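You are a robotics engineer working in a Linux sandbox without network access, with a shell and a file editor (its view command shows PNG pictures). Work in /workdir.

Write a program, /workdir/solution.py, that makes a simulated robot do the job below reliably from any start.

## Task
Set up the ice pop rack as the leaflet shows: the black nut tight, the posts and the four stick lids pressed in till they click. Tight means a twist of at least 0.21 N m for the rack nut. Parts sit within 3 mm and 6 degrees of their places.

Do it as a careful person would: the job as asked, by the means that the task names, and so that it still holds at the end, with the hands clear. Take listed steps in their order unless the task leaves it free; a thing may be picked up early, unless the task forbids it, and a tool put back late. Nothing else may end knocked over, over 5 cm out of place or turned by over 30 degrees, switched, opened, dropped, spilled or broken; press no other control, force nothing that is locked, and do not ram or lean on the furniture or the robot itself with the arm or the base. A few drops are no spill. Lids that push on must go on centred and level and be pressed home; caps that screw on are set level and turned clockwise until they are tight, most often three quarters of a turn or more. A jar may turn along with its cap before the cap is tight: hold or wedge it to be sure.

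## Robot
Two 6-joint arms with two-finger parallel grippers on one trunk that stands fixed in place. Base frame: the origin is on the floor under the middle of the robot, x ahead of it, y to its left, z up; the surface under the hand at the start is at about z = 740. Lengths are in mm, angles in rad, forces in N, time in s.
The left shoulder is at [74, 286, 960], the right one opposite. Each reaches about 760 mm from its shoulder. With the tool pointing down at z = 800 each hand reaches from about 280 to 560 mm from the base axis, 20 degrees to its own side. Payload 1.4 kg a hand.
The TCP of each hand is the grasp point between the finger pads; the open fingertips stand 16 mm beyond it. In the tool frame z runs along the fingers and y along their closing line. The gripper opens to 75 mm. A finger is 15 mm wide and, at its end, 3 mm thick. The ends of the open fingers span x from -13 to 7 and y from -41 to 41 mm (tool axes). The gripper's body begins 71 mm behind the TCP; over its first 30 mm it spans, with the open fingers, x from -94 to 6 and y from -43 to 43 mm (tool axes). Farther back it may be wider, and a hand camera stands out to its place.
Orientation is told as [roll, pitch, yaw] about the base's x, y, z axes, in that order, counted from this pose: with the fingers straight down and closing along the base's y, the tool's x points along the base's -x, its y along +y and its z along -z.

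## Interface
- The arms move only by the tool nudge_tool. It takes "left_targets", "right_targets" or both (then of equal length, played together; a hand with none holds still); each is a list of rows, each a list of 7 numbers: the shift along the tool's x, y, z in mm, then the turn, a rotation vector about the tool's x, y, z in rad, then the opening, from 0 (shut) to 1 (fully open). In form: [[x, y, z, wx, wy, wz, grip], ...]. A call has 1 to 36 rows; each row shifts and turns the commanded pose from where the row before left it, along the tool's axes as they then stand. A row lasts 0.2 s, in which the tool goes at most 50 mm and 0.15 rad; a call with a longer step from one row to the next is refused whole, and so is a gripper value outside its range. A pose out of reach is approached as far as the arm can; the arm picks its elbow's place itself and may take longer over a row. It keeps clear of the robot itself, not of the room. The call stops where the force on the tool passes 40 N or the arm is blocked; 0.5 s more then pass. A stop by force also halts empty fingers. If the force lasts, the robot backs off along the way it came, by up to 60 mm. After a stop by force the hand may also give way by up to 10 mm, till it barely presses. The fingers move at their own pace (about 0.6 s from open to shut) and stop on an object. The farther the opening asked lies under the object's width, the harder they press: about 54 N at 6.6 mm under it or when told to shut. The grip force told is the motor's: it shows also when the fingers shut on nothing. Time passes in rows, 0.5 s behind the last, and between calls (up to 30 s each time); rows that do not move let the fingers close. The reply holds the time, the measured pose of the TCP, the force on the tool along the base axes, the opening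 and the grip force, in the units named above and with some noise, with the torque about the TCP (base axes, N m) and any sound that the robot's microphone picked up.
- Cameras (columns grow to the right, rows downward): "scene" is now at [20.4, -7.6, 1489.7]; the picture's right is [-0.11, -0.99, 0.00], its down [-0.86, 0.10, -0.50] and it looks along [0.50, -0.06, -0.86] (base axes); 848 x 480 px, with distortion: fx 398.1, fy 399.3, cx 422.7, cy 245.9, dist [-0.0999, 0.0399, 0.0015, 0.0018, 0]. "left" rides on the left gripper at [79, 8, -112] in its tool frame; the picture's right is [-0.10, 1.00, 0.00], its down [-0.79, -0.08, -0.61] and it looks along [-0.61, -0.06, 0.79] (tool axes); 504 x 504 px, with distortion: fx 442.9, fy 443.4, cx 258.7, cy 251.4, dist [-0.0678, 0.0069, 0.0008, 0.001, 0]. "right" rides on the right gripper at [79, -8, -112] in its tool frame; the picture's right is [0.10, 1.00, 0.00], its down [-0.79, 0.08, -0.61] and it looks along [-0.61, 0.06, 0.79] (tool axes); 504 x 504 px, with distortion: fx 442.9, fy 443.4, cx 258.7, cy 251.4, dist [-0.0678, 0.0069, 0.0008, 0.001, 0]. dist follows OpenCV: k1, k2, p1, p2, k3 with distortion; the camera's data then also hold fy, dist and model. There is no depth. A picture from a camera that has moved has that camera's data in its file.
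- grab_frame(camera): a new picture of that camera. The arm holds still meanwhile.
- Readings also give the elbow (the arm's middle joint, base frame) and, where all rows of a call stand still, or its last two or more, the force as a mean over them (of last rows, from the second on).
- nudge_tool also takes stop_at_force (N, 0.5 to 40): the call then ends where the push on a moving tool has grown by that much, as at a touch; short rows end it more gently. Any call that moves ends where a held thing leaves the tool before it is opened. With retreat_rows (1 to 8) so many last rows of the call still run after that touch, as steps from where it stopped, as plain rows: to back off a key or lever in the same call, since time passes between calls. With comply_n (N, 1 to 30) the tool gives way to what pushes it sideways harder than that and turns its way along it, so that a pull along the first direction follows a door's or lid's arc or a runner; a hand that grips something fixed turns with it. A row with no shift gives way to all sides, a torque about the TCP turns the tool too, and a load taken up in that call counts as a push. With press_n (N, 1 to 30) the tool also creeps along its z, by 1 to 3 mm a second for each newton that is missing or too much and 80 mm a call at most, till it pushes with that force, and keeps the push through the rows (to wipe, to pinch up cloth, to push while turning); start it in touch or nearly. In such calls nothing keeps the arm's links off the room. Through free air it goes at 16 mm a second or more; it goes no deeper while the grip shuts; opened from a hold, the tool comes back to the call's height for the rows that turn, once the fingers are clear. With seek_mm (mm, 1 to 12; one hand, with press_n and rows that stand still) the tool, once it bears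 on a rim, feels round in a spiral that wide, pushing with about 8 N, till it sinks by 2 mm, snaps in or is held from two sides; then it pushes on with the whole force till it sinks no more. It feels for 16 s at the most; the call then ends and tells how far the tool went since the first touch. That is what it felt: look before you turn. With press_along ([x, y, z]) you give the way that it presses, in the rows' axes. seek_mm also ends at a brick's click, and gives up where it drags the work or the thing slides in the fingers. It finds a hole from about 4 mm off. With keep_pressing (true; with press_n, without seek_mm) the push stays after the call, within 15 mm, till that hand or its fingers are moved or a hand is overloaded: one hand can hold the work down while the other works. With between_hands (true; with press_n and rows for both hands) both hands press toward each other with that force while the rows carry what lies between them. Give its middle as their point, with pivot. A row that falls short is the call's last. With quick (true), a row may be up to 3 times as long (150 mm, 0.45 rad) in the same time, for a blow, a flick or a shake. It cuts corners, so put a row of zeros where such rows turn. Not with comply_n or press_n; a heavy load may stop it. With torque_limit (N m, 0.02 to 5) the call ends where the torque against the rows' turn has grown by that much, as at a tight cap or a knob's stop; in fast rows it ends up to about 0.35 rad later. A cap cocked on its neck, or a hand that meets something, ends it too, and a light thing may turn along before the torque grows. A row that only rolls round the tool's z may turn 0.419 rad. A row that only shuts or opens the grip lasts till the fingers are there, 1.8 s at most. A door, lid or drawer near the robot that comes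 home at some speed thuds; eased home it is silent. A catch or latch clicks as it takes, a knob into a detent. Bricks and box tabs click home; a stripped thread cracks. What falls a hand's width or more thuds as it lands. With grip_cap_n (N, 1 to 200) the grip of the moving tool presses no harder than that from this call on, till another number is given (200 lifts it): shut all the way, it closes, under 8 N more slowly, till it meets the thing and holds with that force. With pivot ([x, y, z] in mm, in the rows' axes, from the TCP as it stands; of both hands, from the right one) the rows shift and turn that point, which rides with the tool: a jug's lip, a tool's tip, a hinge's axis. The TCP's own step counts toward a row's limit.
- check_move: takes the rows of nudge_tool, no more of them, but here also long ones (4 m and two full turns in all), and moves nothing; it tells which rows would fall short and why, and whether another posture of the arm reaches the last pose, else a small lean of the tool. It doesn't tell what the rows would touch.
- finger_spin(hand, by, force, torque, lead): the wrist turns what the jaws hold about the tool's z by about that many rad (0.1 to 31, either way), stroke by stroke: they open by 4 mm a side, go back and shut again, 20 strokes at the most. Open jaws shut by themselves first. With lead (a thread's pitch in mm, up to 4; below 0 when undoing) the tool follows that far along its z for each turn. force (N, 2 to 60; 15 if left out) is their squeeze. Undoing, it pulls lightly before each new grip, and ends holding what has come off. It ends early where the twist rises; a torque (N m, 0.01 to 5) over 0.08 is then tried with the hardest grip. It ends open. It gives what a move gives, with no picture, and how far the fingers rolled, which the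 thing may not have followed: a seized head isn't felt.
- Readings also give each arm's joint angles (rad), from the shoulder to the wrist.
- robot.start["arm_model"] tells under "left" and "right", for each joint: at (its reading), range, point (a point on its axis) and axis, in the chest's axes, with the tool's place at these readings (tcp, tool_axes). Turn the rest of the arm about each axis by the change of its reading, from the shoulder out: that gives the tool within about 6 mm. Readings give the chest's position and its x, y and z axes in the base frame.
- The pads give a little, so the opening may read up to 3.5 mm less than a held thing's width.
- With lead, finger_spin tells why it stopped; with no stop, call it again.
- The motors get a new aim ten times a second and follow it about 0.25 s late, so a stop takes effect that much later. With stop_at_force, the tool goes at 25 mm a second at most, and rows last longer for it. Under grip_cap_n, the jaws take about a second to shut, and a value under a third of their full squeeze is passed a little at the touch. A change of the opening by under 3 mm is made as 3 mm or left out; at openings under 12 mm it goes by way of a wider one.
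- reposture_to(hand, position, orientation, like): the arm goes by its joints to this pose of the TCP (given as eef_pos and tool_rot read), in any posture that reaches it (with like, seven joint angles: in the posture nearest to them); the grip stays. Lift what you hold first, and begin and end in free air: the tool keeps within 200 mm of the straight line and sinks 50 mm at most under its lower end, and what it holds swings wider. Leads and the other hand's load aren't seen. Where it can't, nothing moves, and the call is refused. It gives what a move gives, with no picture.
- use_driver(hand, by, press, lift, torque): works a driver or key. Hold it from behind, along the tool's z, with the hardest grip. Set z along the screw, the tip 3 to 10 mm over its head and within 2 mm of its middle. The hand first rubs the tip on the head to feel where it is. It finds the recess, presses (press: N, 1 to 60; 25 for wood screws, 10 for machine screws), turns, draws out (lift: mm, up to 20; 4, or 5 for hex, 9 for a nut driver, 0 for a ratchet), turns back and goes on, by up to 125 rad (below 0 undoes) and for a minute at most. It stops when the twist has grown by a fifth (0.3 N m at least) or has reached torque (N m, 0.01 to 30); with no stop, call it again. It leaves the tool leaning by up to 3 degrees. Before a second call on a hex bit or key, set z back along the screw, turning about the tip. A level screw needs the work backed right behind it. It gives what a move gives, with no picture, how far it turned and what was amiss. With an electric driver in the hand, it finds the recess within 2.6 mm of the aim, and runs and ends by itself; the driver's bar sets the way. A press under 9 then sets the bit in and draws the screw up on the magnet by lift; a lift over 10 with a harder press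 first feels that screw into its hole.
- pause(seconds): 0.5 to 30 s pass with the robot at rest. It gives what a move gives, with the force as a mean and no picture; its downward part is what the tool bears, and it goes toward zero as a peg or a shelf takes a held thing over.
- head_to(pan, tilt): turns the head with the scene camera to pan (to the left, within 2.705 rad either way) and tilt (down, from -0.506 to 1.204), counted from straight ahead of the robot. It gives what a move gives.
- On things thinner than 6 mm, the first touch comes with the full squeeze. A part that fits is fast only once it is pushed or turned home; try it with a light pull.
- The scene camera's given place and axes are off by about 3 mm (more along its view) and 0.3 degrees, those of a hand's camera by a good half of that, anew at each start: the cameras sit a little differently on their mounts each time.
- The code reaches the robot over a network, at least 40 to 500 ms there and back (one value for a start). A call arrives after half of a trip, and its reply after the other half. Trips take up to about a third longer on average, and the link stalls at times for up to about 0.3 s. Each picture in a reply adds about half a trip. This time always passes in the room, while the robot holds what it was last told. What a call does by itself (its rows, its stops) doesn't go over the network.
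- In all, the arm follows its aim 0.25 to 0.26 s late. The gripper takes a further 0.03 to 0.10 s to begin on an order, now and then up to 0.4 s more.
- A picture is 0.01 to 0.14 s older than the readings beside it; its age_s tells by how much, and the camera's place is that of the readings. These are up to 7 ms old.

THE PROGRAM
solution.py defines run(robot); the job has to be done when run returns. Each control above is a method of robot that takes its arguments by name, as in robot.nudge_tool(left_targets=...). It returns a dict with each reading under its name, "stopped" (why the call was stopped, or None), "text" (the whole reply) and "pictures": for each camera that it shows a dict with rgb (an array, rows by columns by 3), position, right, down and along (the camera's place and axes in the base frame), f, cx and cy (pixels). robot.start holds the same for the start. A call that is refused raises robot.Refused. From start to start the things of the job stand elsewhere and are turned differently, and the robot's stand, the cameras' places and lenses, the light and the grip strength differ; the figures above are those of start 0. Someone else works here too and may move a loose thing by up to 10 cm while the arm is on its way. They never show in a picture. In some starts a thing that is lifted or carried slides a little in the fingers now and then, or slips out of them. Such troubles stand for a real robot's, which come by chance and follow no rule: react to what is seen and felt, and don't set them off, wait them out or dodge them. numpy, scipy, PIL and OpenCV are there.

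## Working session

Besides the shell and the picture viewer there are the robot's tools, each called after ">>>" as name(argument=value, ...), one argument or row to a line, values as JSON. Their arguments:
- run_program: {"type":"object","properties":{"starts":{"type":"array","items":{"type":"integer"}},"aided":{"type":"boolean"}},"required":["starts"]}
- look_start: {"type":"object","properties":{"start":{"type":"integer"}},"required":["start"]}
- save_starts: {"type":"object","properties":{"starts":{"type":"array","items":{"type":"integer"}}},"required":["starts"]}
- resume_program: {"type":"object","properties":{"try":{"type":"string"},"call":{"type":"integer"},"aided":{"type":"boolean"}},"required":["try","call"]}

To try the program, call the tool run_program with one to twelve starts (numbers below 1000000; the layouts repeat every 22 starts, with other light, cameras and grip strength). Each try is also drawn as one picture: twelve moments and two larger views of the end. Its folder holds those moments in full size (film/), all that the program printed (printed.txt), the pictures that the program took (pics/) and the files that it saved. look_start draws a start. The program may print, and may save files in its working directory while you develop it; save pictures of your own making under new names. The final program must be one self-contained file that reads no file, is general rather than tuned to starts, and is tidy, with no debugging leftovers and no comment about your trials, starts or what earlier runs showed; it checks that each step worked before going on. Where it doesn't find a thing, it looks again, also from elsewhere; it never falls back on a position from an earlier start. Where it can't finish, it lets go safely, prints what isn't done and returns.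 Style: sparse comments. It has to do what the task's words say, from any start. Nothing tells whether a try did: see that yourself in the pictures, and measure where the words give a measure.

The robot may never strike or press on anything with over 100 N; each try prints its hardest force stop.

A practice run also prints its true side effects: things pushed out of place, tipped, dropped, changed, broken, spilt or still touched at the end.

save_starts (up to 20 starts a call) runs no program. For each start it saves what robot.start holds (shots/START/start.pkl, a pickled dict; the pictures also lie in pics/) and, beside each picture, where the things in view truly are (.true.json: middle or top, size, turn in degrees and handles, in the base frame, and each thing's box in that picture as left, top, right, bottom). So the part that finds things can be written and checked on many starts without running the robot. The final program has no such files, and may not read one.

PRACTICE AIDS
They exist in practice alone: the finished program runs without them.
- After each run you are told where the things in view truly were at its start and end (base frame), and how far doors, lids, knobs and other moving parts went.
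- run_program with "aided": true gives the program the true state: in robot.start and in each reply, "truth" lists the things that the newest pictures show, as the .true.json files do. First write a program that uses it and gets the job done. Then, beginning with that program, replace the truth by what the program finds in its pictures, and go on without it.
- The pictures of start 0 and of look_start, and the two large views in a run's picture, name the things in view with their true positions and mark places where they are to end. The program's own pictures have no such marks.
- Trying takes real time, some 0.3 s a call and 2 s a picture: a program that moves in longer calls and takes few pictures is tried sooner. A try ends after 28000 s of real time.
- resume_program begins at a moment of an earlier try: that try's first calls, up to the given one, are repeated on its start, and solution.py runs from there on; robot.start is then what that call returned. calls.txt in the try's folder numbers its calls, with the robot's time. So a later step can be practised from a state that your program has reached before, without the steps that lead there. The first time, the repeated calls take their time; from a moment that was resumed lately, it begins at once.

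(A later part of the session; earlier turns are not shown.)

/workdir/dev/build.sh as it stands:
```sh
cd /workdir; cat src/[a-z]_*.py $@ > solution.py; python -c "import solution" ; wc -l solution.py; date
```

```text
truly, at the end (base frame, mm): mold plate middle [477.0, -75.0, 756.0], turned -89.0 degrees; round pop mold middle [452.0, 160.0, 784.0], turned -85.0 degrees; round pop mold middle [269.0, 128.0, 784.0], turned 107.0 degrees; flat pop mold middle [493.0, 371.0, 792.0], turned -103.0 degrees; flat pop mold middle [256.0, -96.0, 784.0], turned -115.0 degrees; rack post middle [318.0, 369.0, 793.0], turned -94.0 degrees; rack post middle [315.0, 319.0, 793.0], turned -94.0 degrees; rack nut middle [231.0, 273.0, 751.0], turned 13.0 degrees; flat stick lid middle [298.0, -486.0, 758.0], turned -170.0 degrees; flat stick lid middle [270.0, -172.0, 758.0], turned 178.0 degrees; mold board middle [395.0, 313.0, 755.0], turned -94.0 degrees; rack base middle [370.0, -50.0, 793.0], turned -90.0 degrees; plate rest middle [477.0, -75.0, 747.0], turned -89.0 degrees
0 0 289 [ 0.92  0.32  1.26  1.36  2.07 -0.77] 34.0 0.88 372
1 1 257 [ 0.46 -0.2   2.15  0.91  1.66 -1.13] 18.0 0.83 351
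2 1 257 [ 0.14 -0.48  2.02  1.24  2.23 -1.89] 48.9 0.7 271
3 0 289 [0.21 0.18 1.47 1.37 1.67 1.83] 47.9 0.57 190
4 1 257 [ 0.98 -0.33  1.61  1.42  1.75 -0.99] 30.7 0.49 112
5 1 257 [ 0.7   0.79  1.17  1.36  2.59 -1.83] 30.3 0.41 69
6 0 289 [ 0.53 -0.47  2.46  1.08  2.39 -1.39] 25.8 0.35 55
7 0 289 [1.03 0.39 1.01 1.22 1.2  1.08] 19.4 0.3 29
8 0 289 [ 0.72  0.15  1.69  1.09  2.53 -1.72] 19.0 0.25 13
9 0 289 [0.37 0.34 1.19 1.33 1.3  1.18] 13.7 0.21 5
10 1 257 [1.04 0.53 1.05 1.34 1.27 1.21] 12.4 0.18 3
11 1 257 [-0.31 -0.46  1.82  1.4   1.89 -1.22] 11.4 0.15 3
cpu 1.026179546
left 1 True  [-0.13  0.13 -0.26  0.14 -0.24  0.38] [ 1.4 -1.8  0.4]
left 1 True  [-0.   -0.2   0.28 -0.41  0.06 -0.47] [ 0.7 -0.5  0.1]
left 1 True  [-0.13  0.1  -0.2   0.09  0.35 -0.34] [ 1.1 -0.3  0.6]
left 1 True  [-0.02 -0.24  0.14 -0.12  0.01 -0.33] [-1.4  1.  -0.8]
left 1 True  [-0.27  0.67 -1.18  0.61 -0.18  0.28] [ 0.3 -0.5  0.7]
left 1 True  [ 0.09  0.13  0.21 -0.39 -0.39 -0.22] [-0.8 -0.3 -0.5]
left 1 True  [-0.31 -0.17  0.16  0.04  0.01  0.04] [0.6 1.1 0.9]
right 1 True  [-0.16  0.   -0.03  0.07  0.17 -0.03] [-0.6 -0.4  0.4]
right 1 True  [-0.33 -0.23  0.09 -0.17 -0.49 -0.38] [-0.1 -1.3 -1. ]
right 1 True  [ 0.08 -0.04 -0.27  0.19  0.09  0.11] [ 0.2 -0.1  1. ]
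right 1 True  [-0.28 -0.34  0.35 -0.29 -0.11 -0.32] [ 1.2 -0.1  0.7]
right 1 True  [-0.06  0.38 -0.35  0.17 -0.05  0.02] [-1.4 -1.9 -0.6]
right 1 True  [ 0.08 -0.27  0.74 -0.44  0.31 -0.04] [2.2 2.5 0.5]
wall 1798303335.3402438 142.91142892837524

start 4: the program ran to its end; ended at 47 s after 26 calls; force stops 0; side effects: none; picture: runs/010_start4/film.png
truly, at the start (base frame, mm): mold plate middle [605.0, 50.0, 756.0], turned -90.0 degrees; round pop mold middle [422.0, 499.0, 784.0], turned 75.0 degrees; round pop mold middle [574.0, 463.0, 784.0], turned 26.0 degrees; flat pop mold middle [330.0, -7.0, 784.0], turned -96.0 degrees; flat pop mold middle [536.0, 312.0, 792.0], turned -151.0 degrees; rack post middle [335.0, 377.0, 793.0], turned -88.0 degrees; rack post middle [337.0, 327.0, 793.0], turned -88.0 degrees; rack nut middle [350.0, 152.0, 751.0], turned -133.0 degrees; round stick lid middle [320.0, -110.0, 762.0], turned 96.0 degrees; round stick lid middle [613.0, -261.0, 763.0], turned 165.0 degrees; flat stick lid middle [649.0, -65.0, 758.0], turned -30.0 degrees; flat stick lid middle [570.0, -9.0, 760.0], turned -180.0 degrees; rack base middle [470.0, 50.0, 793.0], turned -90.0 degrees; mold board middle [416.0, 329.0, 755.0], turned -88.0 degrees; lid board middle [475.0, -265.0, 773.0], turned -90.0 degrees; plate rest middle [605.0, 50.0, 747.0], turned -90.0 degrees
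truly, at the end (base frame, mm): mold plate middle [605.0, 50.0, 756.0], turned -90.0 degrees; round pop mold middle [422.0, 499.0, 784.0], turned 75.0 degrees; round pop mold middle [574.0, 463.0, 784.0], turned 26.0 degrees; flat pop mold middle [330.0, -7.0, 784.0], turned -96.0 degrees; flat pop mold middle [536.0, 312.0, 792.0], turned -151.0 degrees; rack post middle [335.0, 377.0, 793.0], turned -88.0 degrees; rack post middle [337.0, 327.0, 793.0], turned -88.0 degrees; rack nut middle [350.0, 152.0, 751.0], turned -133.0 degrees; round stick lid middle [320.0, -110.0, 762.0], turned 96.0 degrees; flat stick lid middle [570.0, -9.0, 760.0], turned -180.0 degrees; mold board middle [416.0, 329.0, 755.0], turned -88.0 degrees; rack base middle [470.0, 50.0, 793.0], turned -90.0 degrees
0 0 289 [ 0.92  0.32  1.26  1.36  2.07 -0.77] 34.0 0.88 372
1 1 257 [ 0.46 -0.2   2.15  0.91  1.66 -1.13] 18.0 0.83 351
2 1 257 [ 0.14 -0.48  2.02  1.24  2.23 -1.89] 48.9 0.7 271
3 0 289 [0.21 0.18 1.47 1.37 1.67 1.83] 47.6 0.58 191
4 1 257 [ 0.98 -0.33  1.61  1.42  1.75 -0.99] 30.7 0.49 113
5 1 257 [ 0.7   0.79  1.17  1.36  2.59 -1.83] 30.4 0.42 70
6 0 289 [-0.5   0.11  1.49  1.18  1.64 -1.46] 26.2 0.35 53
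7 0 289 [1.03 0.39 1.01 1.22 1.2  1.08] 19.4 0.29 27
8 0 289 [-0.19  0.2   1.77  1.31  2.13 -1.55] 18.0 0.25 19
9 0 289 [0.37 0.34 1.19 1.33 1.3  1.18] 15.2 0.21 10
10 1 257 [1.04 0.53 1.05 1.34 1.27 1.21] 12.1 0.18 8
11 1 257 [-0.31 -0.46  1.82  1.4   1.89 -1.22] 11.4 0.15 8
cpu 1.061262105
left 1 True  [-0.08  0.12 -0.09 -0.12 -0.4   0.02] [ 1.7 -0.5 -0.1]
left 1 True  [-0.17 -0.32 -0.46  0.6   0.06 -0.03] [1.  0.  0.6]
left 1 True  [ 0.15 -0.2   0.43 -0.34  0.35 -0.38] [1.1 0.1 1.2]
left 1 True  [-0.17  0.26 -0.83  0.14  0.07  0.06] [-1.6  1.1 -1. ]
left 1 True  [-0.32  0.11 -0.19  0.2  -0.18  0.08] [ 1.1 -2.6  1.7]
left 1 True  [ 0.36  0.28 -0.28  0.02 -0.39 -0.07] [ 0.7 -1.1  1.6]
left 1 True  [-0.36 -0.28  0.02 -0.05  0.1  -0.13] [-0.3 -0.1 -2.2]
right 1 True  [-0.04 -0.25  0.2   0.07 -0.    0.01] [0.2 0.  0.4]
right 1 True  [ 0.39  0.1  -0.    0.05  0.15  0.37] [-0.2 -1.5 -0.8]
right 1 True  [ 0.09  0.24 -0.11 -0.38 -0.   -0.04] [-0.6  0.7 -1.3]
right 1 True  [-0.08  0.03  0.01  0.16 -0.23  0.26] [-0.8 -0.1 -0.1]
right 1 True  [ 0.01 -0.56  0.8  -0.84 -0.21 -0.5 ] [-1.8 -2.1 -0.3]
right 1 True  [ 0.12  0.42 -0.46  0.28  0.53 -0.05] [0.6 2.  0.9]
wall 1798303274.5126126 114.79960298538208

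start 5: the program ran to its end; ended at 55 s after 26 calls; force stops 0; side effects: none; picture: runs/010_start5/film.png
truly, at the start (base frame, mm): mold plate middle [675.0, -36.0, 756.0], turned -90.0 degrees; round pop mold middle [723.0, 301.0, 792.0], turned -76.0 degrees; round pop mold middle [475.0, 427.0, 784.0], turned 140.0 degrees; flat pop mold middle [379.0, 408.0, 784.0], turned 83.0 degrees; flat pop mold middle [430.0, 111.0, 752.0], turned 64.0 degrees; rack post middle [526.0, 297.0, 793.0], turned -93.0 degrees; rack post middle [523.0, 248.0, 793.0], turned -93.0 degrees; rack nut middle [420.0, 166.0, 751.0], turned -18.0 degrees; round stick lid middle [402.0, -102.0, 763.0], turned -83.0 degrees; round stick lid middle [459.0, -296.0, 770.0], turned -37.0 degrees; flat stick lid middle [348.0, -143.0, 759.0], turned 165.0 degrees; flat stick lid middle [486.0, -480.0, 758.0], turned -177.0 degrees; rack base middle [520.0, -50.0, 793.0], turned -90.0 degrees; lid board middle [510.0, -345.0, 773.0], turned -122.0 degrees
truly, at the end (base frame, mm): mold plate middle [675.0, -36.0, 756.0], turned -90.0 degrees; round pop mold middle [723.0, 301.0, 792.0], turned -76.0 degrees; round pop mold middle [475.0, 427.0, 784.0], turned 140.0 degrees; flat pop mold middle [379.0, 408.0, 784.0], turned 83.0 degrees; flat pop mold middle [430.0, 111.0, 752.0], turned 64.0 degrees; rack post middle [526.0, 297.0, 793.0], turned -93.0 degrees; rack post middle [523.0, 248.0, 793.0], turned -93.0 degrees; rack nut middle [420.0, 166.0, 751.0], turned -18.0 degrees; round stick lid middle [402.0, -102.0, 763.0], turned -83.0 degrees; round stick lid middle [459.0, -296.0, 770.0], turned -37.0 degrees; flat stick lid middle [348.0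, -143.0, 759.0], turned 165.0 degrees; flat stick lid middle [486.0, -480.0, 758.0], turned -177.0 degrees
0 0 290 [ 0.61  0.2   1.26  1.28  1.49 -1.59] 34.3 0.85 321
1 1 258 [0.06 0.25 1.73 1.08 1.08 0.96] 15.3 0.8 303
2 0 290 [0.21 0.18 1.47 1.37 1.67 1.83] 48.7 0.68 220
3 1 258 [-0.87 -0.2   1.68  1.33  0.95  1.56] 45.3 0.56 157
4 1 258 [ 0.98 -0.33  1.61  1.42  1.75 -0.99] 31.1 0.47 77
5 0 290 [-0.5   0.11  1.49  1.18  1.64 -1.46] 27.2 0.4 61
6 1 258 [-0.31 -0.46  1.82  1.4   1.89 -1.22] 23.4 0.34 49
7 0 290 [0.37 0.34 1.19 1.33 1.3  1.18] 20.3 0.29 31
8 0 290 [-0.19  0.2   1.77  1.31  2.13 -1.55] 16.5 0.25 23
9 0 290 [1.03 0.39 1.01 1.22 1.2  1.08] 14.2 0.21 10
10 1 258 [1.04 0.53 1.05 1.34 1.27 1.21] 12.0 0.18 8
11 0 290 [ 0.72  0.15  1.69  1.09  2.53 -1.72] 10.4 0.15 3
cpu 0.909286732
left 1 True  [ 0.02  0.04 -0.1  -0.06 -0.13  0.24] [-1.3  0.6 -1.4]
left 1 True  [ 0.06  0.04 -0.13  0.02  0.22  0.1 ] [ 0.2 -0.2  0.4]
left 1 True  [-0.12  0.28 -0.2   0.29  0.01 -0.28] [0.  0.2 1.1]
left 1 True  [-0.19  0.13 -0.13 -0.63  0.19 -0.48] [-0.2  0.2 -0.4]
left 1 True  [ 0.26  0.17 -0.42  0.32  0.48 -0.04] [-1.   0.7 -1.3]
left 1 True  [ 0.05 -0.1   0.32  0.   -0.17  0.3 ] [ 1.7 -0.8  0.7]
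left 1 True  [-0.25 -0.37  1.23 -0.87 -0.15 -0.49] [ 1.3 -0.4  1. ]
left 1 True  [ 0.14  0.1  -1.15  1.08  0.04  0.25] [ 0.3  0.  -0.6]
right 1 True  [-0.34 -0.24 -0.74  0.91  0.2  -0.6 ] [-1.9  0.7  0. ]
right 1 True  [ 0.03 -0.08  0.33  0.09  0.07 -0.28] [-0.2 -0.5 -0.2]
right 1 True  [-0.12  0.18 -0.53  0.23 -0.44  0.25] [ 0.1  1.7 -0.1]
right 1 True  [-0.52  0.03 -0.03 -0.25 -0.17 -0.28] [0.4 0.4 0.8]
right 1 True  [ 0.65  0.3  -1.08  0.27  0.14  0.34] [ 0.2 -0.6  0.4]
wall 1798303337.18833 133.86002135276794

start 6: the program ran to its end; ended at 54 s after 26 calls; force stops 0; side effects: none; picture: runs/010_start6/film.png
truly, at the start (base frame, mm): mold plate middle [539.0, -13.0, 756.0], turned -89.0 degrees; round pop mold middle [368.0, 371.0, 792.0], turned 2.0 degrees; round pop mold middle [277.0, 20.0, 784.0], turned 93.0 degrees; flat pop mold middle [555.0, 234.0, 784.0], turned -103.0 degrees; flat pop mold middle [384.0, 160.0, 759.0], turned 99.0 degrees; rack post middle [303.0, 343.0, 793.0], turned -88.0 degrees; rack post middle [305.0, 293.0, 793.0], turned -88.0 degrees; round stick lid middle [570.0, -206.0, 762.0], turned -13.0 degrees; round stick lid middle [343.0, -224.0, 762.0], turned 77.0 degrees; flat stick lid middle [555.0, -265.0, 758.0], turned 158.0 degrees; flat stick lid middle [296.0, -375.0, 758.0], turned -82.0 degrees; mold board middle [385.0, 297.0, 755.0], turned -88.0 degrees; rack base middle [420.0, 0.0, 793.0], turned -90.0 degrees; lid board middle [417.0, -331.0, 773.0], turned -89.0 degrees; plate rest middle [539.0, -13.0, 747.0], turned -89.0 degrees; ice pop rack leaflet middle [755.0, 34.0, 873.0], turned -93.0 degrees
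truly, at the end (base frame, mm): mold plate middle [539.0, -13.0, 756.0], turned -89.0 degrees; round pop mold middle [368.0, 371.0, 792.0], turned 2.0 degrees; round pop mold middle [277.0, 20.0, 784.0], turned 93.0 degrees; flat pop mold middle [555.0, 234.0, 784.0], turned -103.0 degrees; flat pop mold middle [384.0, 160.0, 759.0], turned 99.0 degrees; rack post middle [303.0, 343.0, 793.0], turned -88.0 degrees; rack post middle [305.0, 293.0, 793.0], turned -88.0 degrees; rack nut middle [411.0, 430.0, 751.0], turned -91.0 degrees; round stick lid middle [570.0, -206.0, 762.0], turned -13.0 degrees; flat stick lid middle [555.0, -265.0, 758.0], turned 158.0 degrees; flat stick lid middle [296.0, -375.0, 758.0], turned -82.0 degrees; mold board middle [385.0, 297.0, 755.0], turned -88.0 degrees; rack base middle [420.0, 0.0, 793.0], turned -90.0 degrees
0 0 289 [ 0.92  0.32  1.26  1.36  2.07 -0.77] 33.9 0.88 372
1 1 258 [ 0.46 -0.2   2.15  0.91  1.66 -1.13] 18.0 0.83 351
2 1 258 [ 0.14 -0.48  2.02  1.24  2.23 -1.89] 49.3 0.7 271
3 0 289 [0.21 0.18 1.47 1.37 1.67 1.83] 49.1 0.57 188
4 1 258 [ 0.98 -0.33  1.61  1.42  1.75 -0.99] 30.4 0.49 112
5 1 258 [ 0.7   0.79  1.17  1.36  2.59 -1.83] 30.1 0.41 69
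6 0 289 [-0.5   0.11  1.49  1.18  1.64 -1.46] 26.7 0.34 52
7 0 289 [1.03 0.39 1.01 1.22 1.2  1.08] 19.3 0.29 26
8 0 289 [-0.19  0.2   1.77  1.31  2.13 -1.55] 16.9 0.25 18
9 0 289 [0.37 0.34 1.19 1.33 1.3  1.18] 14.8 0.21 9
10 1 258 [1.04 0.53 1.05 1.34 1.27 1.21] 12.1 0.18 7
11 1 258 [-0.31 -0.46  1.82  1.4   1.89 -1.22] 11.4 0.15 7
cpu 0.991930224
left 1 True  [-0.09 -0.01  0.04 -0.09 -0.31  0.43] [-0.1  0.5 -0.5]
left 1 True  [ 0.1  -0.32 -0.5   0.12  0.43 -0.41] [0.7 0.  0.8]
left 1 True  [ 0.19  0.48 -0.08  0.17  0.15 -0.  ] [-0.2  0.8 -0.2]
left 1 True  [-0.27 -0.03 -0.26 -0.02  0.38  0.01] [-1.7  1.  -1.2]
left 1 True  [ 0.09  0.85 -1.24  0.63  0.09 -0.01] [-0.6  1.4 -1.9]
left 1 True  [-0.28 -0.56  1.19 -0.75 -0.39 -0.32] [ 1.8 -0.3  0.2]
left 1 True  [ 0.23 -0.12  0.03  0.13  0.35  0.45] [1.1 0.8 0.3]
right 1 True  [ 0.06  0.52 -0.77  0.65  0.    0.4 ] [1.2 0.1 0.3]
right 1 True  [ 0.08 -0.35  0.26 -0.03 -0.06 -0.31] [0.4 0.8 0.5]
right 1 True  [-0.41 -0.19  0.22 -0.03 -0.41 -0.05] [0.5 0.7 0.9]
right 1 True  [ 0.46  0.3  -0.42  0.64  0.27  0.7 ] [ 0.4 -0.5 -0.5]
right 1 True  [ 0.16 -0.84  1.75 -1.05  0.15  0.09] [-1.4 -2.1  0. ]
right 1 True  [-0.26  0.92 -1.37  1.07  0.11 -0.68] [1.5 2.8 0.7]
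wall 1798303415.7361362 118.10683727264404

start 7: the program ran to its end; ended at 56 s after 26 calls; force stops 0; side effects: none; picture: runs/010_start7/film.png
truly, at the start (base frame, mm): mold plate middle [555.0, -50.0, 756.0], turned -90.0 degrees; round pop mold middle [271.0, 235.0, 784.0], turned -179.0 degrees; round pop mold middle [282.0, 25.0, 784.0], turned 28.0 degrees; flat pop mold middle [462.0, 161.0, 784.0], turned 173.0 degrees; flat pop mold middle [630.0, 97.0, 784.0], turned -84.0 degrees; rack post middle [403.0, 370.0, 793.0], turned -105.0 degrees; rack post middle [390.0, 321.0, 793.0], turned -105.0 degrees; rack nut middle [265.0, 109.0, 751.0], turned -74.0 degrees; round stick lid middle [244.0, -234.0, 763.0], turned -173.0 degrees; round stick lid middle [337.0, -390.0, 763.0], turned 173.0 degrees; flat stick lid middle [612.0, -179.0, 758.0], turned 116.0 degrees; flat stick lid middle [506.0, -195.0, 759.0], turned -157.0 degrees; rack base middle [420.0, -50.0, 793.0], turned -90.0 degrees; mold board middle [467.0, 300.0, 755.0], turned -105.0 degrees; plate rest middle [555.0, -50.0, 747.0], turned -90.0 degrees; lid board middle [494.0, -368.0, 773.0], turned -94.0 degrees
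truly, at the end (base frame, mm): mold plate middle [555.0, -50.0, 756.0], turned -90.0 degrees; round pop mold middle [271.0, 235.0, 784.0], turned -179.0 degrees; round pop mold middle [282.0, 25.0, 784.0], turned 28.0 degrees; flat pop mold middle [462.0, 161.0, 784.0], turned 173.0 degrees; rack post middle [403.0, 370.0, 793.0], turned -105.0 degrees; rack post middle [390.0, 321.0, 793.0], turned -105.0 degrees; rack nut middle [265.0, 109.0, 751.0], turned -74.0 degrees; round stick lid middle [244.0, -234.0, 763.0], turned -173.0 degrees; rack base middle [420.0, -50.0, 793.0], turned -90.0 degrees; mold board middle [467.0, 300.0, 755.0], turned -105.0 degrees
0 0 289 [ 0.92  0.32  1.26  1.36  2.07 -0.77] 33.9 0.88 372
1 1 258 [ 0.46 -0.2   2.15  0.91  1.66 -1.13] 18.0 0.83 351
2 0 289 [0.21 0.18 1.47 1.37 1.67 1.83] 49.3 0.7 267
3 1 258 [ 0.14 -0.48  2.02  1.24  2.23 -1.89] 48.9 0.57 187
4 1 258 [ 0.7   0.79  1.17  1.36  2.59 -1.83] 30.5 0.49 144
5 1 258 [ 0.98 -0.33  1.61  1.42  1.75 -0.99] 30.4 0.41 68
6 0 289 [-0.5   0.11  1.49  1.18  1.64 -1.46] 27.0 0.34 52
7 0 289 [1.03 0.39 1.01 1.22 1.2  1.08] 19.3 0.29 26
8 0 289 [-0.19  0.2   1.77  1.31  2.13 -1.55] 16.5 0.25 18
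9 0 289 [0.37 0.34 1.19 1.33 1.3  1.18] 14.5 0.21 9
10 1 258 [1.04 0.53 1.05 1.34 1.27 1.21] 12.1 0.18 7
11 1 258 [-0.31 -0.46  1.82  1.4   1.89 -1.22] 11.6 0.15 7
cpu 1.221726754
left 1 True  [-0.07 -0.16  0.36 -0.12 -0.26  0.  ] [ 1.  -0.9  0.3]
left 1 True  [ 0.11  0.18 -0.81  0.38 -0.12  0.4 ] [ 1.5 -0.6  0.7]
left 1 True  [-0.16 -0.08  0.27 -0.06 -0.   -0.57] [0.9 0.7 1. ]
left 1 True  [ 0.21  0.54 -0.82  0.13  0.21  0.38] [ 1.3 -0.2  0.9]
left 1 True  [-0.28 -0.22  0.21 -0.06 -0.12  0.03] [-1.1  1.8 -0.8]
left 1 True  [ 0.24 -0.06  0.3  -0.36 -0.17 -0.46] [-2.1  0.2 -1.4]
left 1 True  [-0.31 -0.28 -0.22  0.53  0.35  0.43] [0.5 0.  0.6]
right 1 True  [ 0.15 -0.24  0.39 -0.14  0.14  0.41] [-1.2 -0.7 -0.1]
right 1 True  [ 0.29 -0.59  0.71 -0.26  0.06 -0.13] [ 0.4 -0.2  0. ]
right 1 True  [-0.09 -0.12 -0.33  0.13 -0.31 -0.04] [1.3 1.5 0.5]
right 1 True  [ 0.18  0.67 -0.63  0.69  0.    0.47] [-0.2  0.6  1.4]
right 1 True  [-0.05 -0.86  1.99 -1.52  0.17 -0.4 ] [-0.6 -0.9 -0.3]
right 1 True  [ 0.11  0.97 -1.1   0.48  0.45 -0.05] [0.7 1.7 1.2]
wall 1798303274.0970285 128.52553820610046

start 8: the program ran to its end; ended at 48 s after 26 calls; force stops 0; side effects: none; picture: runs/010_start8/film.png
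truly, at the start (base frame, mm): mold plate middle [617.0, -3.0, 756.0], turned -92.0 degrees; round pop mold middle [364.0, 70.0, 784.0], turned -153.0 degrees; round pop mold middle [323.0, 328.0, 784.0], turned 43.0 degrees; flat pop mold middle [505.0, 374.0, 792.0], turned 120.0 degrees; flat pop mold middle [497.0, 159.0, 784.0], turned -15.0 degrees; rack post middle [418.0, 331.0, 793.0], turned -81.0 degrees; rack post middle [425.0, 282.0, 793.0], turned -81.0 degrees; rack nut middle [467.0, 229.0, 759.0], turned -100.0 degrees; round stick lid middle [618.0, -208.0, 762.0], turned 135.0 degrees; flat stick lid middle [327.0, -462.0, 758.0], turned 161.0 degrees; flat stick lid middle [346.0, -318.0, 758.0], turned 46.0 degrees; rack base middle [470.0, -50.0, 793.0], turned -90.0 degrees; mold board middle [504.0, 294.0, 755.0], turned -81.0 degrees; plate rest middle [617.0, -3.0, 747.0], turned -92.0 degrees; lid board middle [466.0, -407.0, 773.0], turned -94.0 degrees
truly, at the end (base frame, mm): round pop mold middle [364.0, 70.0, 784.0], turned -153.0 degrees; round pop mold middle [323.0, 328.0, 784.0], turned 43.0 degrees; flat pop mold middle [505.0, 374.0, 792.0], turned 120.0 degrees; flat pop mold middle [497.0, 159.0, 784.0], turned -15.0 degrees; rack post middle [418.0, 331.0, 793.0], turned -81.0 degrees; rack post middle [425.0, 282.0, 793.0], turned -81.0 degrees; rack nut middle [467.0, 229.0, 759.0], turned -100.0 degrees; mold board middle [504.0, 294.0, 755.0], turned -81.0 degrees; rack base middle [470.0, -50.0, 793.0], turned -90.0 degrees
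0 0 289 [ 0.92  0.32  1.26  1.36  2.07 -0.77] 33.9 0.88 372
1 1 258 [ 0.46 -0.2   2.15  0.91  1.66 -1.13] 18.0 0.83 351
2 1 258 [ 0.14 -0.48  2.02  1.24  2.23 -1.89] 49.3 0.7 271
3 0 289 [0.21 0.18 1.47 1.37 1.67 1.83] 49.2 0.57 187
4 1 258 [ 0.98 -0.33  1.61  1.42  1.75 -0.99] 30.3 0.49 111
5 1 258 [ 0.7   0.79  1.17  1.36  2.59 -1.83] 30.2 0.41 68
6 0 289 [-0.5   0.11  1.49  1.18  1.64 -1.46] 26.5 0.34 53
7 0 289 [1.03 0.39 1.01 1.22 1.2  1.08] 19.3 0.29 27
8 0 289 [-0.19  0.2   1.77  1.31  2.13 -1.55] 16.5 0.25 19
9 0 289 [0.37 0.34 1.19 1.33 1.3  1.18] 14.5 0.21 10
10 1 258 [1.04 0.53 1.05 1.34 1.27 1.21] 12.1 0.18 8
11 1 258 [-0.31 -0.46  1.82  1.4   1.89 -1.22] 11.6 0.15 8
cpu 1.082143904
left 1 True  [ 0.33 -0.14  0.29  0.14  0.09  0.54] [-1.4  1.2 -0.7]
left 1 True  [ 0.09  0.56 -1.16  0.36 -0.12 -0.06] [ 0.4 -0.3  0.7]
left 1 True  [-0.29  0.02  0.19  0.09  0.01 -0.47] [ 1.5 -0.3  1.1]
left 1 True  [ 0.18  0.21  0.15 -0.51  0.27  0.21] [-0.6 -0.4 -1.1]
left 1 True  [-0.38  0.09 -0.09  0.19 -0.06 -0.14] [-1.1  1.  -1.6]
left 1 True  [ 0.57  0.15 -0.47  0.29 -0.21  0.23] [ 2.4 -0.7  0.6]
left 1 True  [-0.22  0.18 -0.24 -0.01  0.3   0.12] [0.1 0.5 0.2]
right 1 True  [-0.04 -0.17  0.    0.24 -0.18 -0.06] [0.5 1.  0.5]
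right 1 True  [-0.27  0.14 -0.08 -0.01 -0.17 -0.54] [ 0.  -0.6 -0.8]
right 1 True  [ 0.57 -0.84  0.99  0.14  0.17  0.93] [0.5 0.9 0.8]
right 1 True  [-0.03  0.35 -0.68  0.32 -0.19  0.03] [ 0.6 -0.8 -0.7]
right 1 True  [0.14 0.22 0.   0.06 0.19 0.17] [ 0.6  1.4 -1. ]
right 1 True  [-0.1  -0.04  0.33 -0.02  0.12 -0.16] [1.9 1.2 0.5]
wall 1798303275.1375248 115.86881875991821

start 9: the program ran to its end; ended at 49 s after 26 calls; force stops 0; side effects: none; picture: runs/010_start9/film.png
truly, at the start (base frame, mm): mold plate middle [555.0, -115.0, 756.0], turned -93.0 degrees; round pop mold middle [260.0, -105.0, 784.0], turned -98.0 degrees; round pop mold middle [257.0, 293.0, 784.0], turned -165.0 degrees; flat pop mold middle [385.0, 306.0, 784.0], turned 64.0 degrees; flat pop mold middle [570.0, 101.0, 784.0], turned 169.0 degrees; rack post middle [295.0, 215.0, 793.0], turned -90.0 degrees; rack post middle [295.0, 165.0, 793.0], turned -90.0 degrees; rack nut middle [267.0, 18.0, 751.0], turned 123.0 degrees; round stick lid middle [481.0, -284.0, 763.0], turned 139.0 degrees; round stick lid middle [288.0, -623.0, 763.0], turned -110.0 degrees; flat stick lid middle [259.0, -262.0, 758.0], turned -172.0 degrees; flat stick lid middle [297.0, -439.0, 762.0], turned 163.0 degrees; rack base middle [370.0, -150.0, 793.0], turned -90.0 degrees; mold board middle [375.0, 165.0, 755.0], turned -90.0 degrees; lid board middle [406.0, -421.0, 773.0], turned -93.0 degrees; plate rest middle [555.0, -115.0, 747.0], turned -93.0 degrees
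truly, at the end (base frame, mm): round pop mold middle [260.0, -105.0, 784.0], turned -98.0 degrees; round pop mold middle [257.0, 293.0, 784.0], turned -165.0 degrees; flat pop mold middle [385.0, 306.0, 784.0], turned 64.0 degrees; flat pop mold middle [570.0, 101.0, 784.0], turned 169.0 degrees; rack post middle [295.0, 215.0, 793.0], turned -90.0 degrees; rack post middle [295.0, 165.0, 793.0], turned -90.0 degrees; rack nut middle [267.0, 18.0, 751.0], turned 123.0 degrees; round stick lid middle [288.0, -623.0, 763.0], turned -110.0 degrees; flat stick lid middle [259.0, -262.0, 758.0], turned -172.0 degrees; mold board middle [375.0, 165.0, 755.0], turned -90.0 degrees; rack base middle [370.0, -150.0, 793.0], turned -90.0 degrees
0 0 291 [ 0.92  0.32  1.26  1.36  2.07 -0.77] 34.0 0.88 372
1 1 258 [ 0.46 -0.2   2.15  0.91  1.66 -1.13] 18.0 0.83 351
2 1 258 [ 0.14 -0.48  2.02  1.24  2.23 -1.89] 48.9 0.7 271
3 0 291 [0.21 0.18 1.47 1.37 1.67 1.83] 48.3 0.57 189
4 1 258 [ 0.98 -0.33  1.61  1.42  1.75 -0.99] 30.6 0.49 111
5 1 258 [ 0.7   0.79  1.17  1.36  2.59 -1.83] 30.5 0.41 68
6 0 291 [-0.5   0.11  1.49  1.18  1.64 -1.46] 26.9 0.34 54
7 0 291 [1.03 0.39 1.01 1.22 1.2  1.08] 19.3 0.29 28
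8 0 291 [-0.19  0.2   1.77  1.31  2.13 -1.55] 16.6 0.25 20
9 0 291 [0.37 0.34 1.19 1.33 1.3  1.18] 14.5 0.21 11
10 1 258 [1.04 0.53 1.05 1.34 1.27 1.21] 12.0 0.18 9
11 1 258 [-0.31 -0.46  1.82  1.4   1.89 -1.22] 11.6 0.15 9
cpu 1.175562378
left 1 True  [-0.11 -0.15  0.35 -0.48 -0.18  0.01] [-1.   0.5 -0.9]
left 1 True  [ 0.27  0.01 -0.48  0.79  0.14  0.38] [ 1.6  0.1 -0.3]
left 1 True  [-0.15  0.2  -0.36  0.08  0.1  -0.37] [2.  0.1 0.6]
left 1 True  [-0.4  -0.32  0.15 -0.22  0.05 -0.18] [-0.2 -0.3  0.6]
left 1 True  [-0.04  0.1  -0.14  0.17 -0.21  0.03] [-1.2  1.3 -0.6]
left 1 True  [ 0.41  0.13 -0.18  0.05 -0.33  0.26] [ 0.   0.5 -0.1]
left 1 True  [-0.29 -0.04 -0.21  0.05  0.51 -0.06] [0.9 0.6 0.6]
right 1 True  [ 0.25 -0.34  0.09  0.2  -0.17  0.19] [-0.3 -0.1 -0.2]
right 1 True  [-0.09  0.04  0.16 -0.04 -0.18 -0.41] [-0.7  0.6 -0.3]
right 1 True  [-0.67 -0.32  0.56 -0.45 -0.52 -0.32] [0.4 0.2 0.5]
right 1 True  [ 0.05  0.01 -0.25  0.26 -0.03  0.17] [ 0.  -0.4  1.1]
right 1 True  [ 0.13  0.43 -0.47  0.39 -0.24  0.15] [-1.8 -1.8 -0.8]
right 1 True  [-0.07 -0.05  0.21  0.27  0.39 -0.35] [-0.2  0.1 -0.8]
wall 1798303274.0837216 110.70522284507751

start 10: the program ran to its end; ended at 48 s after 26 calls; force stops 0; side effects: none; picture: runs/010_start10/film.png
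truly, at the start (base frame, mm): mold plate middle [501.0, 44.0, 756.0], turned -92.0 degrees; round pop mold middle [469.0, 404.0, 792.0], turned 36.0 degrees; round pop mold middle [439.0, 546.0, 757.0], turned 137.0 degrees; flat pop mold middle [211.0, 356.0, 784.0], turned -163.0 degrees; flat pop mold middle [455.0, 264.0, 784.0], turned 85.0 degrees; rack post middle [323.0, 476.0, 793.0], turned -100.0 degrees; rack post middle [314.0, 427.0, 793.0], turned -100.0 degrees; rack nut middle [227.0, 201.0, 751.0], turned -89.0 degrees; round stick lid middle [516.0, -178.0, 762.0], turned 124.0 degrees; round stick lid middle [204.0, -187.0, 763.0], turned -140.0 degrees; flat stick lid middle [512.0, -337.0, 758.0], turned 87.0 degrees; flat stick lid middle [361.0, -363.0, 765.0], turned 31.0 degrees; mold board middle [393.0, 413.0, 755.0], turned -100.0 degrees; lid board middle [370.0, -308.0, 773.0], turned -87.0 degrees; rack base middle [370.0, 50.0, 793.0], turned -90.0 degrees; plate rest middle [501.0, 44.0, 747.0], turned -92.0 degrees
truly, at the end (base frame, mm): mold plate middle [501.0, 44.0, 756.0], turned -92.0 degrees; round pop mold middle [469.0, 404.0, 792.0], turned 36.0 degrees; round pop mold middle [439.0, 546.0, 757.0], turned 137.0 degrees; flat pop mold middle [211.0, 356.0, 784.0], turned -163.0 degrees; flat pop mold middle [455.0, 264.0, 784.0], turned 85.0 degrees; rack post middle [323.0, 476.0, 793.0], turned -100.0 degrees; rack post middle [314.0, 427.0, 793.0], turned -100.0 degrees; rack nut middle [227.0, 201.0, 751.0], turned -89.0 degrees; round stick lid middle [204.0, -187.0, 763.0], turned -140.0 degrees; mold board middle [393.0, 413.0, 755.0], turned -100.0 degrees; rack base middle [370.0, 50.0, 793.0], turned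 -90.0 degrees; plate rest middle [501.0, 44.0, 747.0], turned -92.0 degrees
0 0 289 [ 0.92  0.32  1.26  1.36  2.07 -0.77] 34.0 0.88 372
1 1 256 [ 0.46 -0.2   2.15  0.91  1.66 -1.13] 18.0 0.83 351
2 1 256 [ 0.14 -0.48  2.02  1.24  2.23 -1.89] 48.9 0.7 271
3 0 289 [0.21 0.18 1.47 1.37 1.67 1.83] 48.5 0.57 189
4 1 256 [ 0.98 -0.33  1.61  1.42  1.75 -0.99] 30.6 0.49 112
5 1 256 [ 0.7   0.79  1.17  1.36  2.59 -1.83] 30.4 0.41 69
6 0 289 [ 0.53 -0.47  2.46  1.08  2.39 -1.39] 25.9 0.35 55
7 0 289 [ 0.72  0.15  1.69  1.09  2.53 -1.72] 19.5 0.3 38
8 0 289 [1.03 0.39 1.01 1.22 1.2  1.08] 19.3 0.24 12
9 0 289 [0.37 0.34 1.19 1.33 1.3  1.18] 13.3 0.21 5
10 1 256 [1.04 0.53 1.05 1.34 1.27 1.21] 12.0 0.18 3
11 1 256 [-0.31 -0.46  1.82  1.4   1.89 -1.22] 11.4 0.15 3
cpu 0.624023701
left 1 True  [ 0.02  0.17 -0.16  0.03 -0.04  0.21] [-1.   1.1 -0.6]
left 1 True  [ 0.08  0.11 -0.34  0.31 -0.27  0.15] [ 0.5 -1.5  0.3]
left 1 True  [-0.02 -0.13 -0.05 -0.3   0.57 -0.56] [-1.1  0.5 -0.2]
left 1 True  [-0.53 -0.26  0.59 -0.23  0.03 -0.51] [-0.7  1.5 -0.7]
left 1 True  [ 0.04  0.07 -0.44  0.1  -0.19  0.62] [-1.4  1.1 -1.3]
left 1 True  [ 0.23  0.79 -0.74 -0.17 -0.2  -0.23] [-0.9  0.5 -1.9]
left 1 True  [-0.59 -0.27 -0.16  0.4   0.12 -0.36] [ 0.6 -0.2 -0.3]
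right 1 True  [ 0.02 -0.23  0.43 -0.4  -0.04  0.34] [ 0.2 -0.6 -0.1]
right 1 True  [-0.17 -0.08  0.17 -0.21 -0.16 -0.23] [0.  0.4 2. ]
right 1 True  [ 0.45  0.15 -0.68  0.4   0.27  0.31] [0.7 0.1 1.5]
right 1 True  [-0.4   0.18  0.04 -0.1  -0.43 -0.31] [-0.9 -0.6 -0.9]
right 1 True  [-0.16 -0.11  0.31 -0.56  0.2  -0.22] [-1.1 -2.2 -0.8]
right 1 True  [ 0.16  0.36 -0.02 -0.03 -0.03 -0.09] [1.4 1.8 0.7]
wall 1798303417.3217354 115.14601612091064

start 11: the program ran to its end; ended at 48 s after 26 calls; force stops 0; side effects: none; picture: runs/010_start11/film.png
truly, at the start (base frame, mm): mold plate middle [497.0, -43.0, 756.0], turned -89.0 degrees; round pop mold middle [540.0, 179.0, 784.0], turned 159.0 degrees; round pop mold middle [213.0, 309.0, 784.0], turned 86.0 degrees; flat pop mold middle [572.0, 278.0, 784.0], turned 8.0 degrees; flat pop mold middle [352.0, 415.0, 784.0], turned 159.0 degrees; rack post middle [295.0, 315.0, 793.0], turned -90.0 degrees; rack post middle [295.0, 265.0, 793.0], turned -90.0 degrees; rack nut middle [290.0, 425.0, 751.0], turned 109.0 degrees; round stick lid middle [334.0, -363.0, 771.0], turned 16.0 degrees; round stick lid middle [493.0, -236.0, 763.0], turned -116.0 degrees; flat stick lid middle [283.0, -463.0, 758.0], turned -79.0 degrees; flat stick lid middle [419.0, -432.0, 758.0], turned -162.0 degrees; mold board middle [375.0, 265.0, 755.0], turned -90.0 degrees; lid board middle [308.0, -347.0, 773.0], turned -90.0 degrees; rack base middle [370.0, -50.0, 793.0], turned -90.0 degrees; plate rest middle [497.0, -43.0, 747.0], turned -89.0 degrees
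truly, at the end (base frame, mm): mold plate middle [497.0, -43.0, 756.0], turned -89.0 degrees; round pop mold middle [540.0, 179.0, 784.0], turned 159.0 degrees; round pop mold middle [213.0, 309.0, 784.0], turned 86.0 degrees; flat pop mold middle [572.0, 278.0, 784.0], turned 8.0 degrees; flat pop mold middle [352.0, 415.0, 784.0], turned 159.0 degrees; rack post middle [295.0, 315.0, 793.0], turned -90.0 degrees; rack post middle [295.0, 265.0, 793.0], turned -90.0 degrees; rack nut middle [290.0, 425.0, 751.0], turned 109.0 degrees; round stick lid middle [334.0, -363.0, 771.0], turned 16.0 degrees; round stick lid middle [493.0, -236.0, 763.0], turned -116.0 degrees; flat stick lid middle [283.0, -463.0, 758.0], turned -79.0 degrees; flat stick lid middle [419.0, -432.0, 758.0], turned -162.0 degrees; mold board middle [375.0, 265.0, 755.0], turned -90.0 degrees; rack base middle [370.0, -50.0, 793.0], turned -90.0 degrees; plate rest middle [497.0, -43.0, 747.0], turned -89.0 degrees
0 0 292 [ 0.92  0.32  1.26  1.36  2.07 -0.77] 34.0 0.88 372
1 1 258 [ 0.46 -0.2   2.15  0.91  1.66 -1.13] 18.0 0.83 351
2 1 258 [ 0.14 -0.48  2.02  1.24  2.23 -1.89] 49.3 0.7 271
3 0 292 [0.21 0.18 1.47 1.37 1.67 1.83] 48.5 0.57 189
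4 1 258 [ 0.98 -0.33  1.61  1.42  1.75 -0.99] 30.6 0.49 112
5 1 258 [ 0.7   0.79  1.17  1.36  2.59 -1.83] 30.1 0.41 69
6 0 292 [ 0.53 -0.47  2.46  1.08  2.39 -1.39] 25.9 0.35 55
7 0 292 [1.03 0.39 1.01 1.22 1.2  1.08] 19.3 0.3 29
8 0 292 [ 0.72  0.15  1.69  1.09  2.53 -1.72] 19.2 0.24 12
9 0 292 [0.37 0.34 1.19 1.33 1.3  1.18] 13.3 0.21 5
10 1 258 [1.04 0.53 1.05 1.34 1.27 1.21] 12.4 0.18 3
11 1 258 [-0.31 -0.46  1.82  1.4   1.89 -1.22] 11.3 0.15 3
cpu 0.957137417
left 1 True  [-0.06 -0.14  0.23 -0.31 -0.21  0.41] [ 0.7 -2.6  0.6]
left 1 True  [ 0.04  0.09  0.11 -0.23  0.16 -0.5 ] [ 1.9 -0.5  0.3]
left 1 True  [-0.27  0.15 -0.41 -0.04  0.18 -0.43] [ 0.3 -0.5  0.3]
left 1 True  [-0.14 -0.3   0.34 -0.23 -0.13 -0.54] [-0.3  0.2  0.6]
left 1 True  [-0.1   0.78 -1.48  0.79 -0.18  0.5 ] [-1.5  0.8 -0.3]
left 1 True  [-0.06  0.16  0.16 -0.47 -0.27 -0.35] [1.3 0.8 0.4]
left 1 True  [-0.27 -0.11 -0.18  0.39 -0.01 -0.04] [ 0.4  0.  -0.6]
right 1 True  [-0.02  0.45 -0.21 -0.    0.21  0.39] [-0.6 -0.4 -0.3]
right 1 True  [ 0.6  -0.14  0.59 -0.34  0.47  0.09] [-0.3 -0.7 -0.7]
right 1 True  [-0.46 -0.3   0.07 -0.12 -0.51 -0.43] [-0.4 -0.2  0. ]
right 1 True  [-0.51  0.32 -0.27  0.16 -0.49 -0.1 ] [0.  0.3 0.6]
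right 1 True  [ 0.03 -0.17  0.95 -0.59  0.17 -0.09] [-0.8 -1.8 -0.4]
right 1 True  [-0.09  0.41 -0.49  0.32  0.27 -0.42] [1.8 1.3 1.5]
wall 1798303412.834997 108.21887564659119
```

```bash
cd /workdir && rm -f dev/L0.pkl dev/L1.pkl dev/C006*.pkl dev/a*.png dev/m*.png && sed -i '/^        print(k, a, len/d; /^            print(arm.name, len(route)/d; /print(.cpu./d' dev/x_look.py && sh dev/build.sh dev/x_look.py; df -h /workdir | tail -1; du -sh runs
```

```text
664 solution.py
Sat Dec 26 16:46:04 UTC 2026
/dev/vda        252G  1.9G   80G   3% /
403M	runs
```

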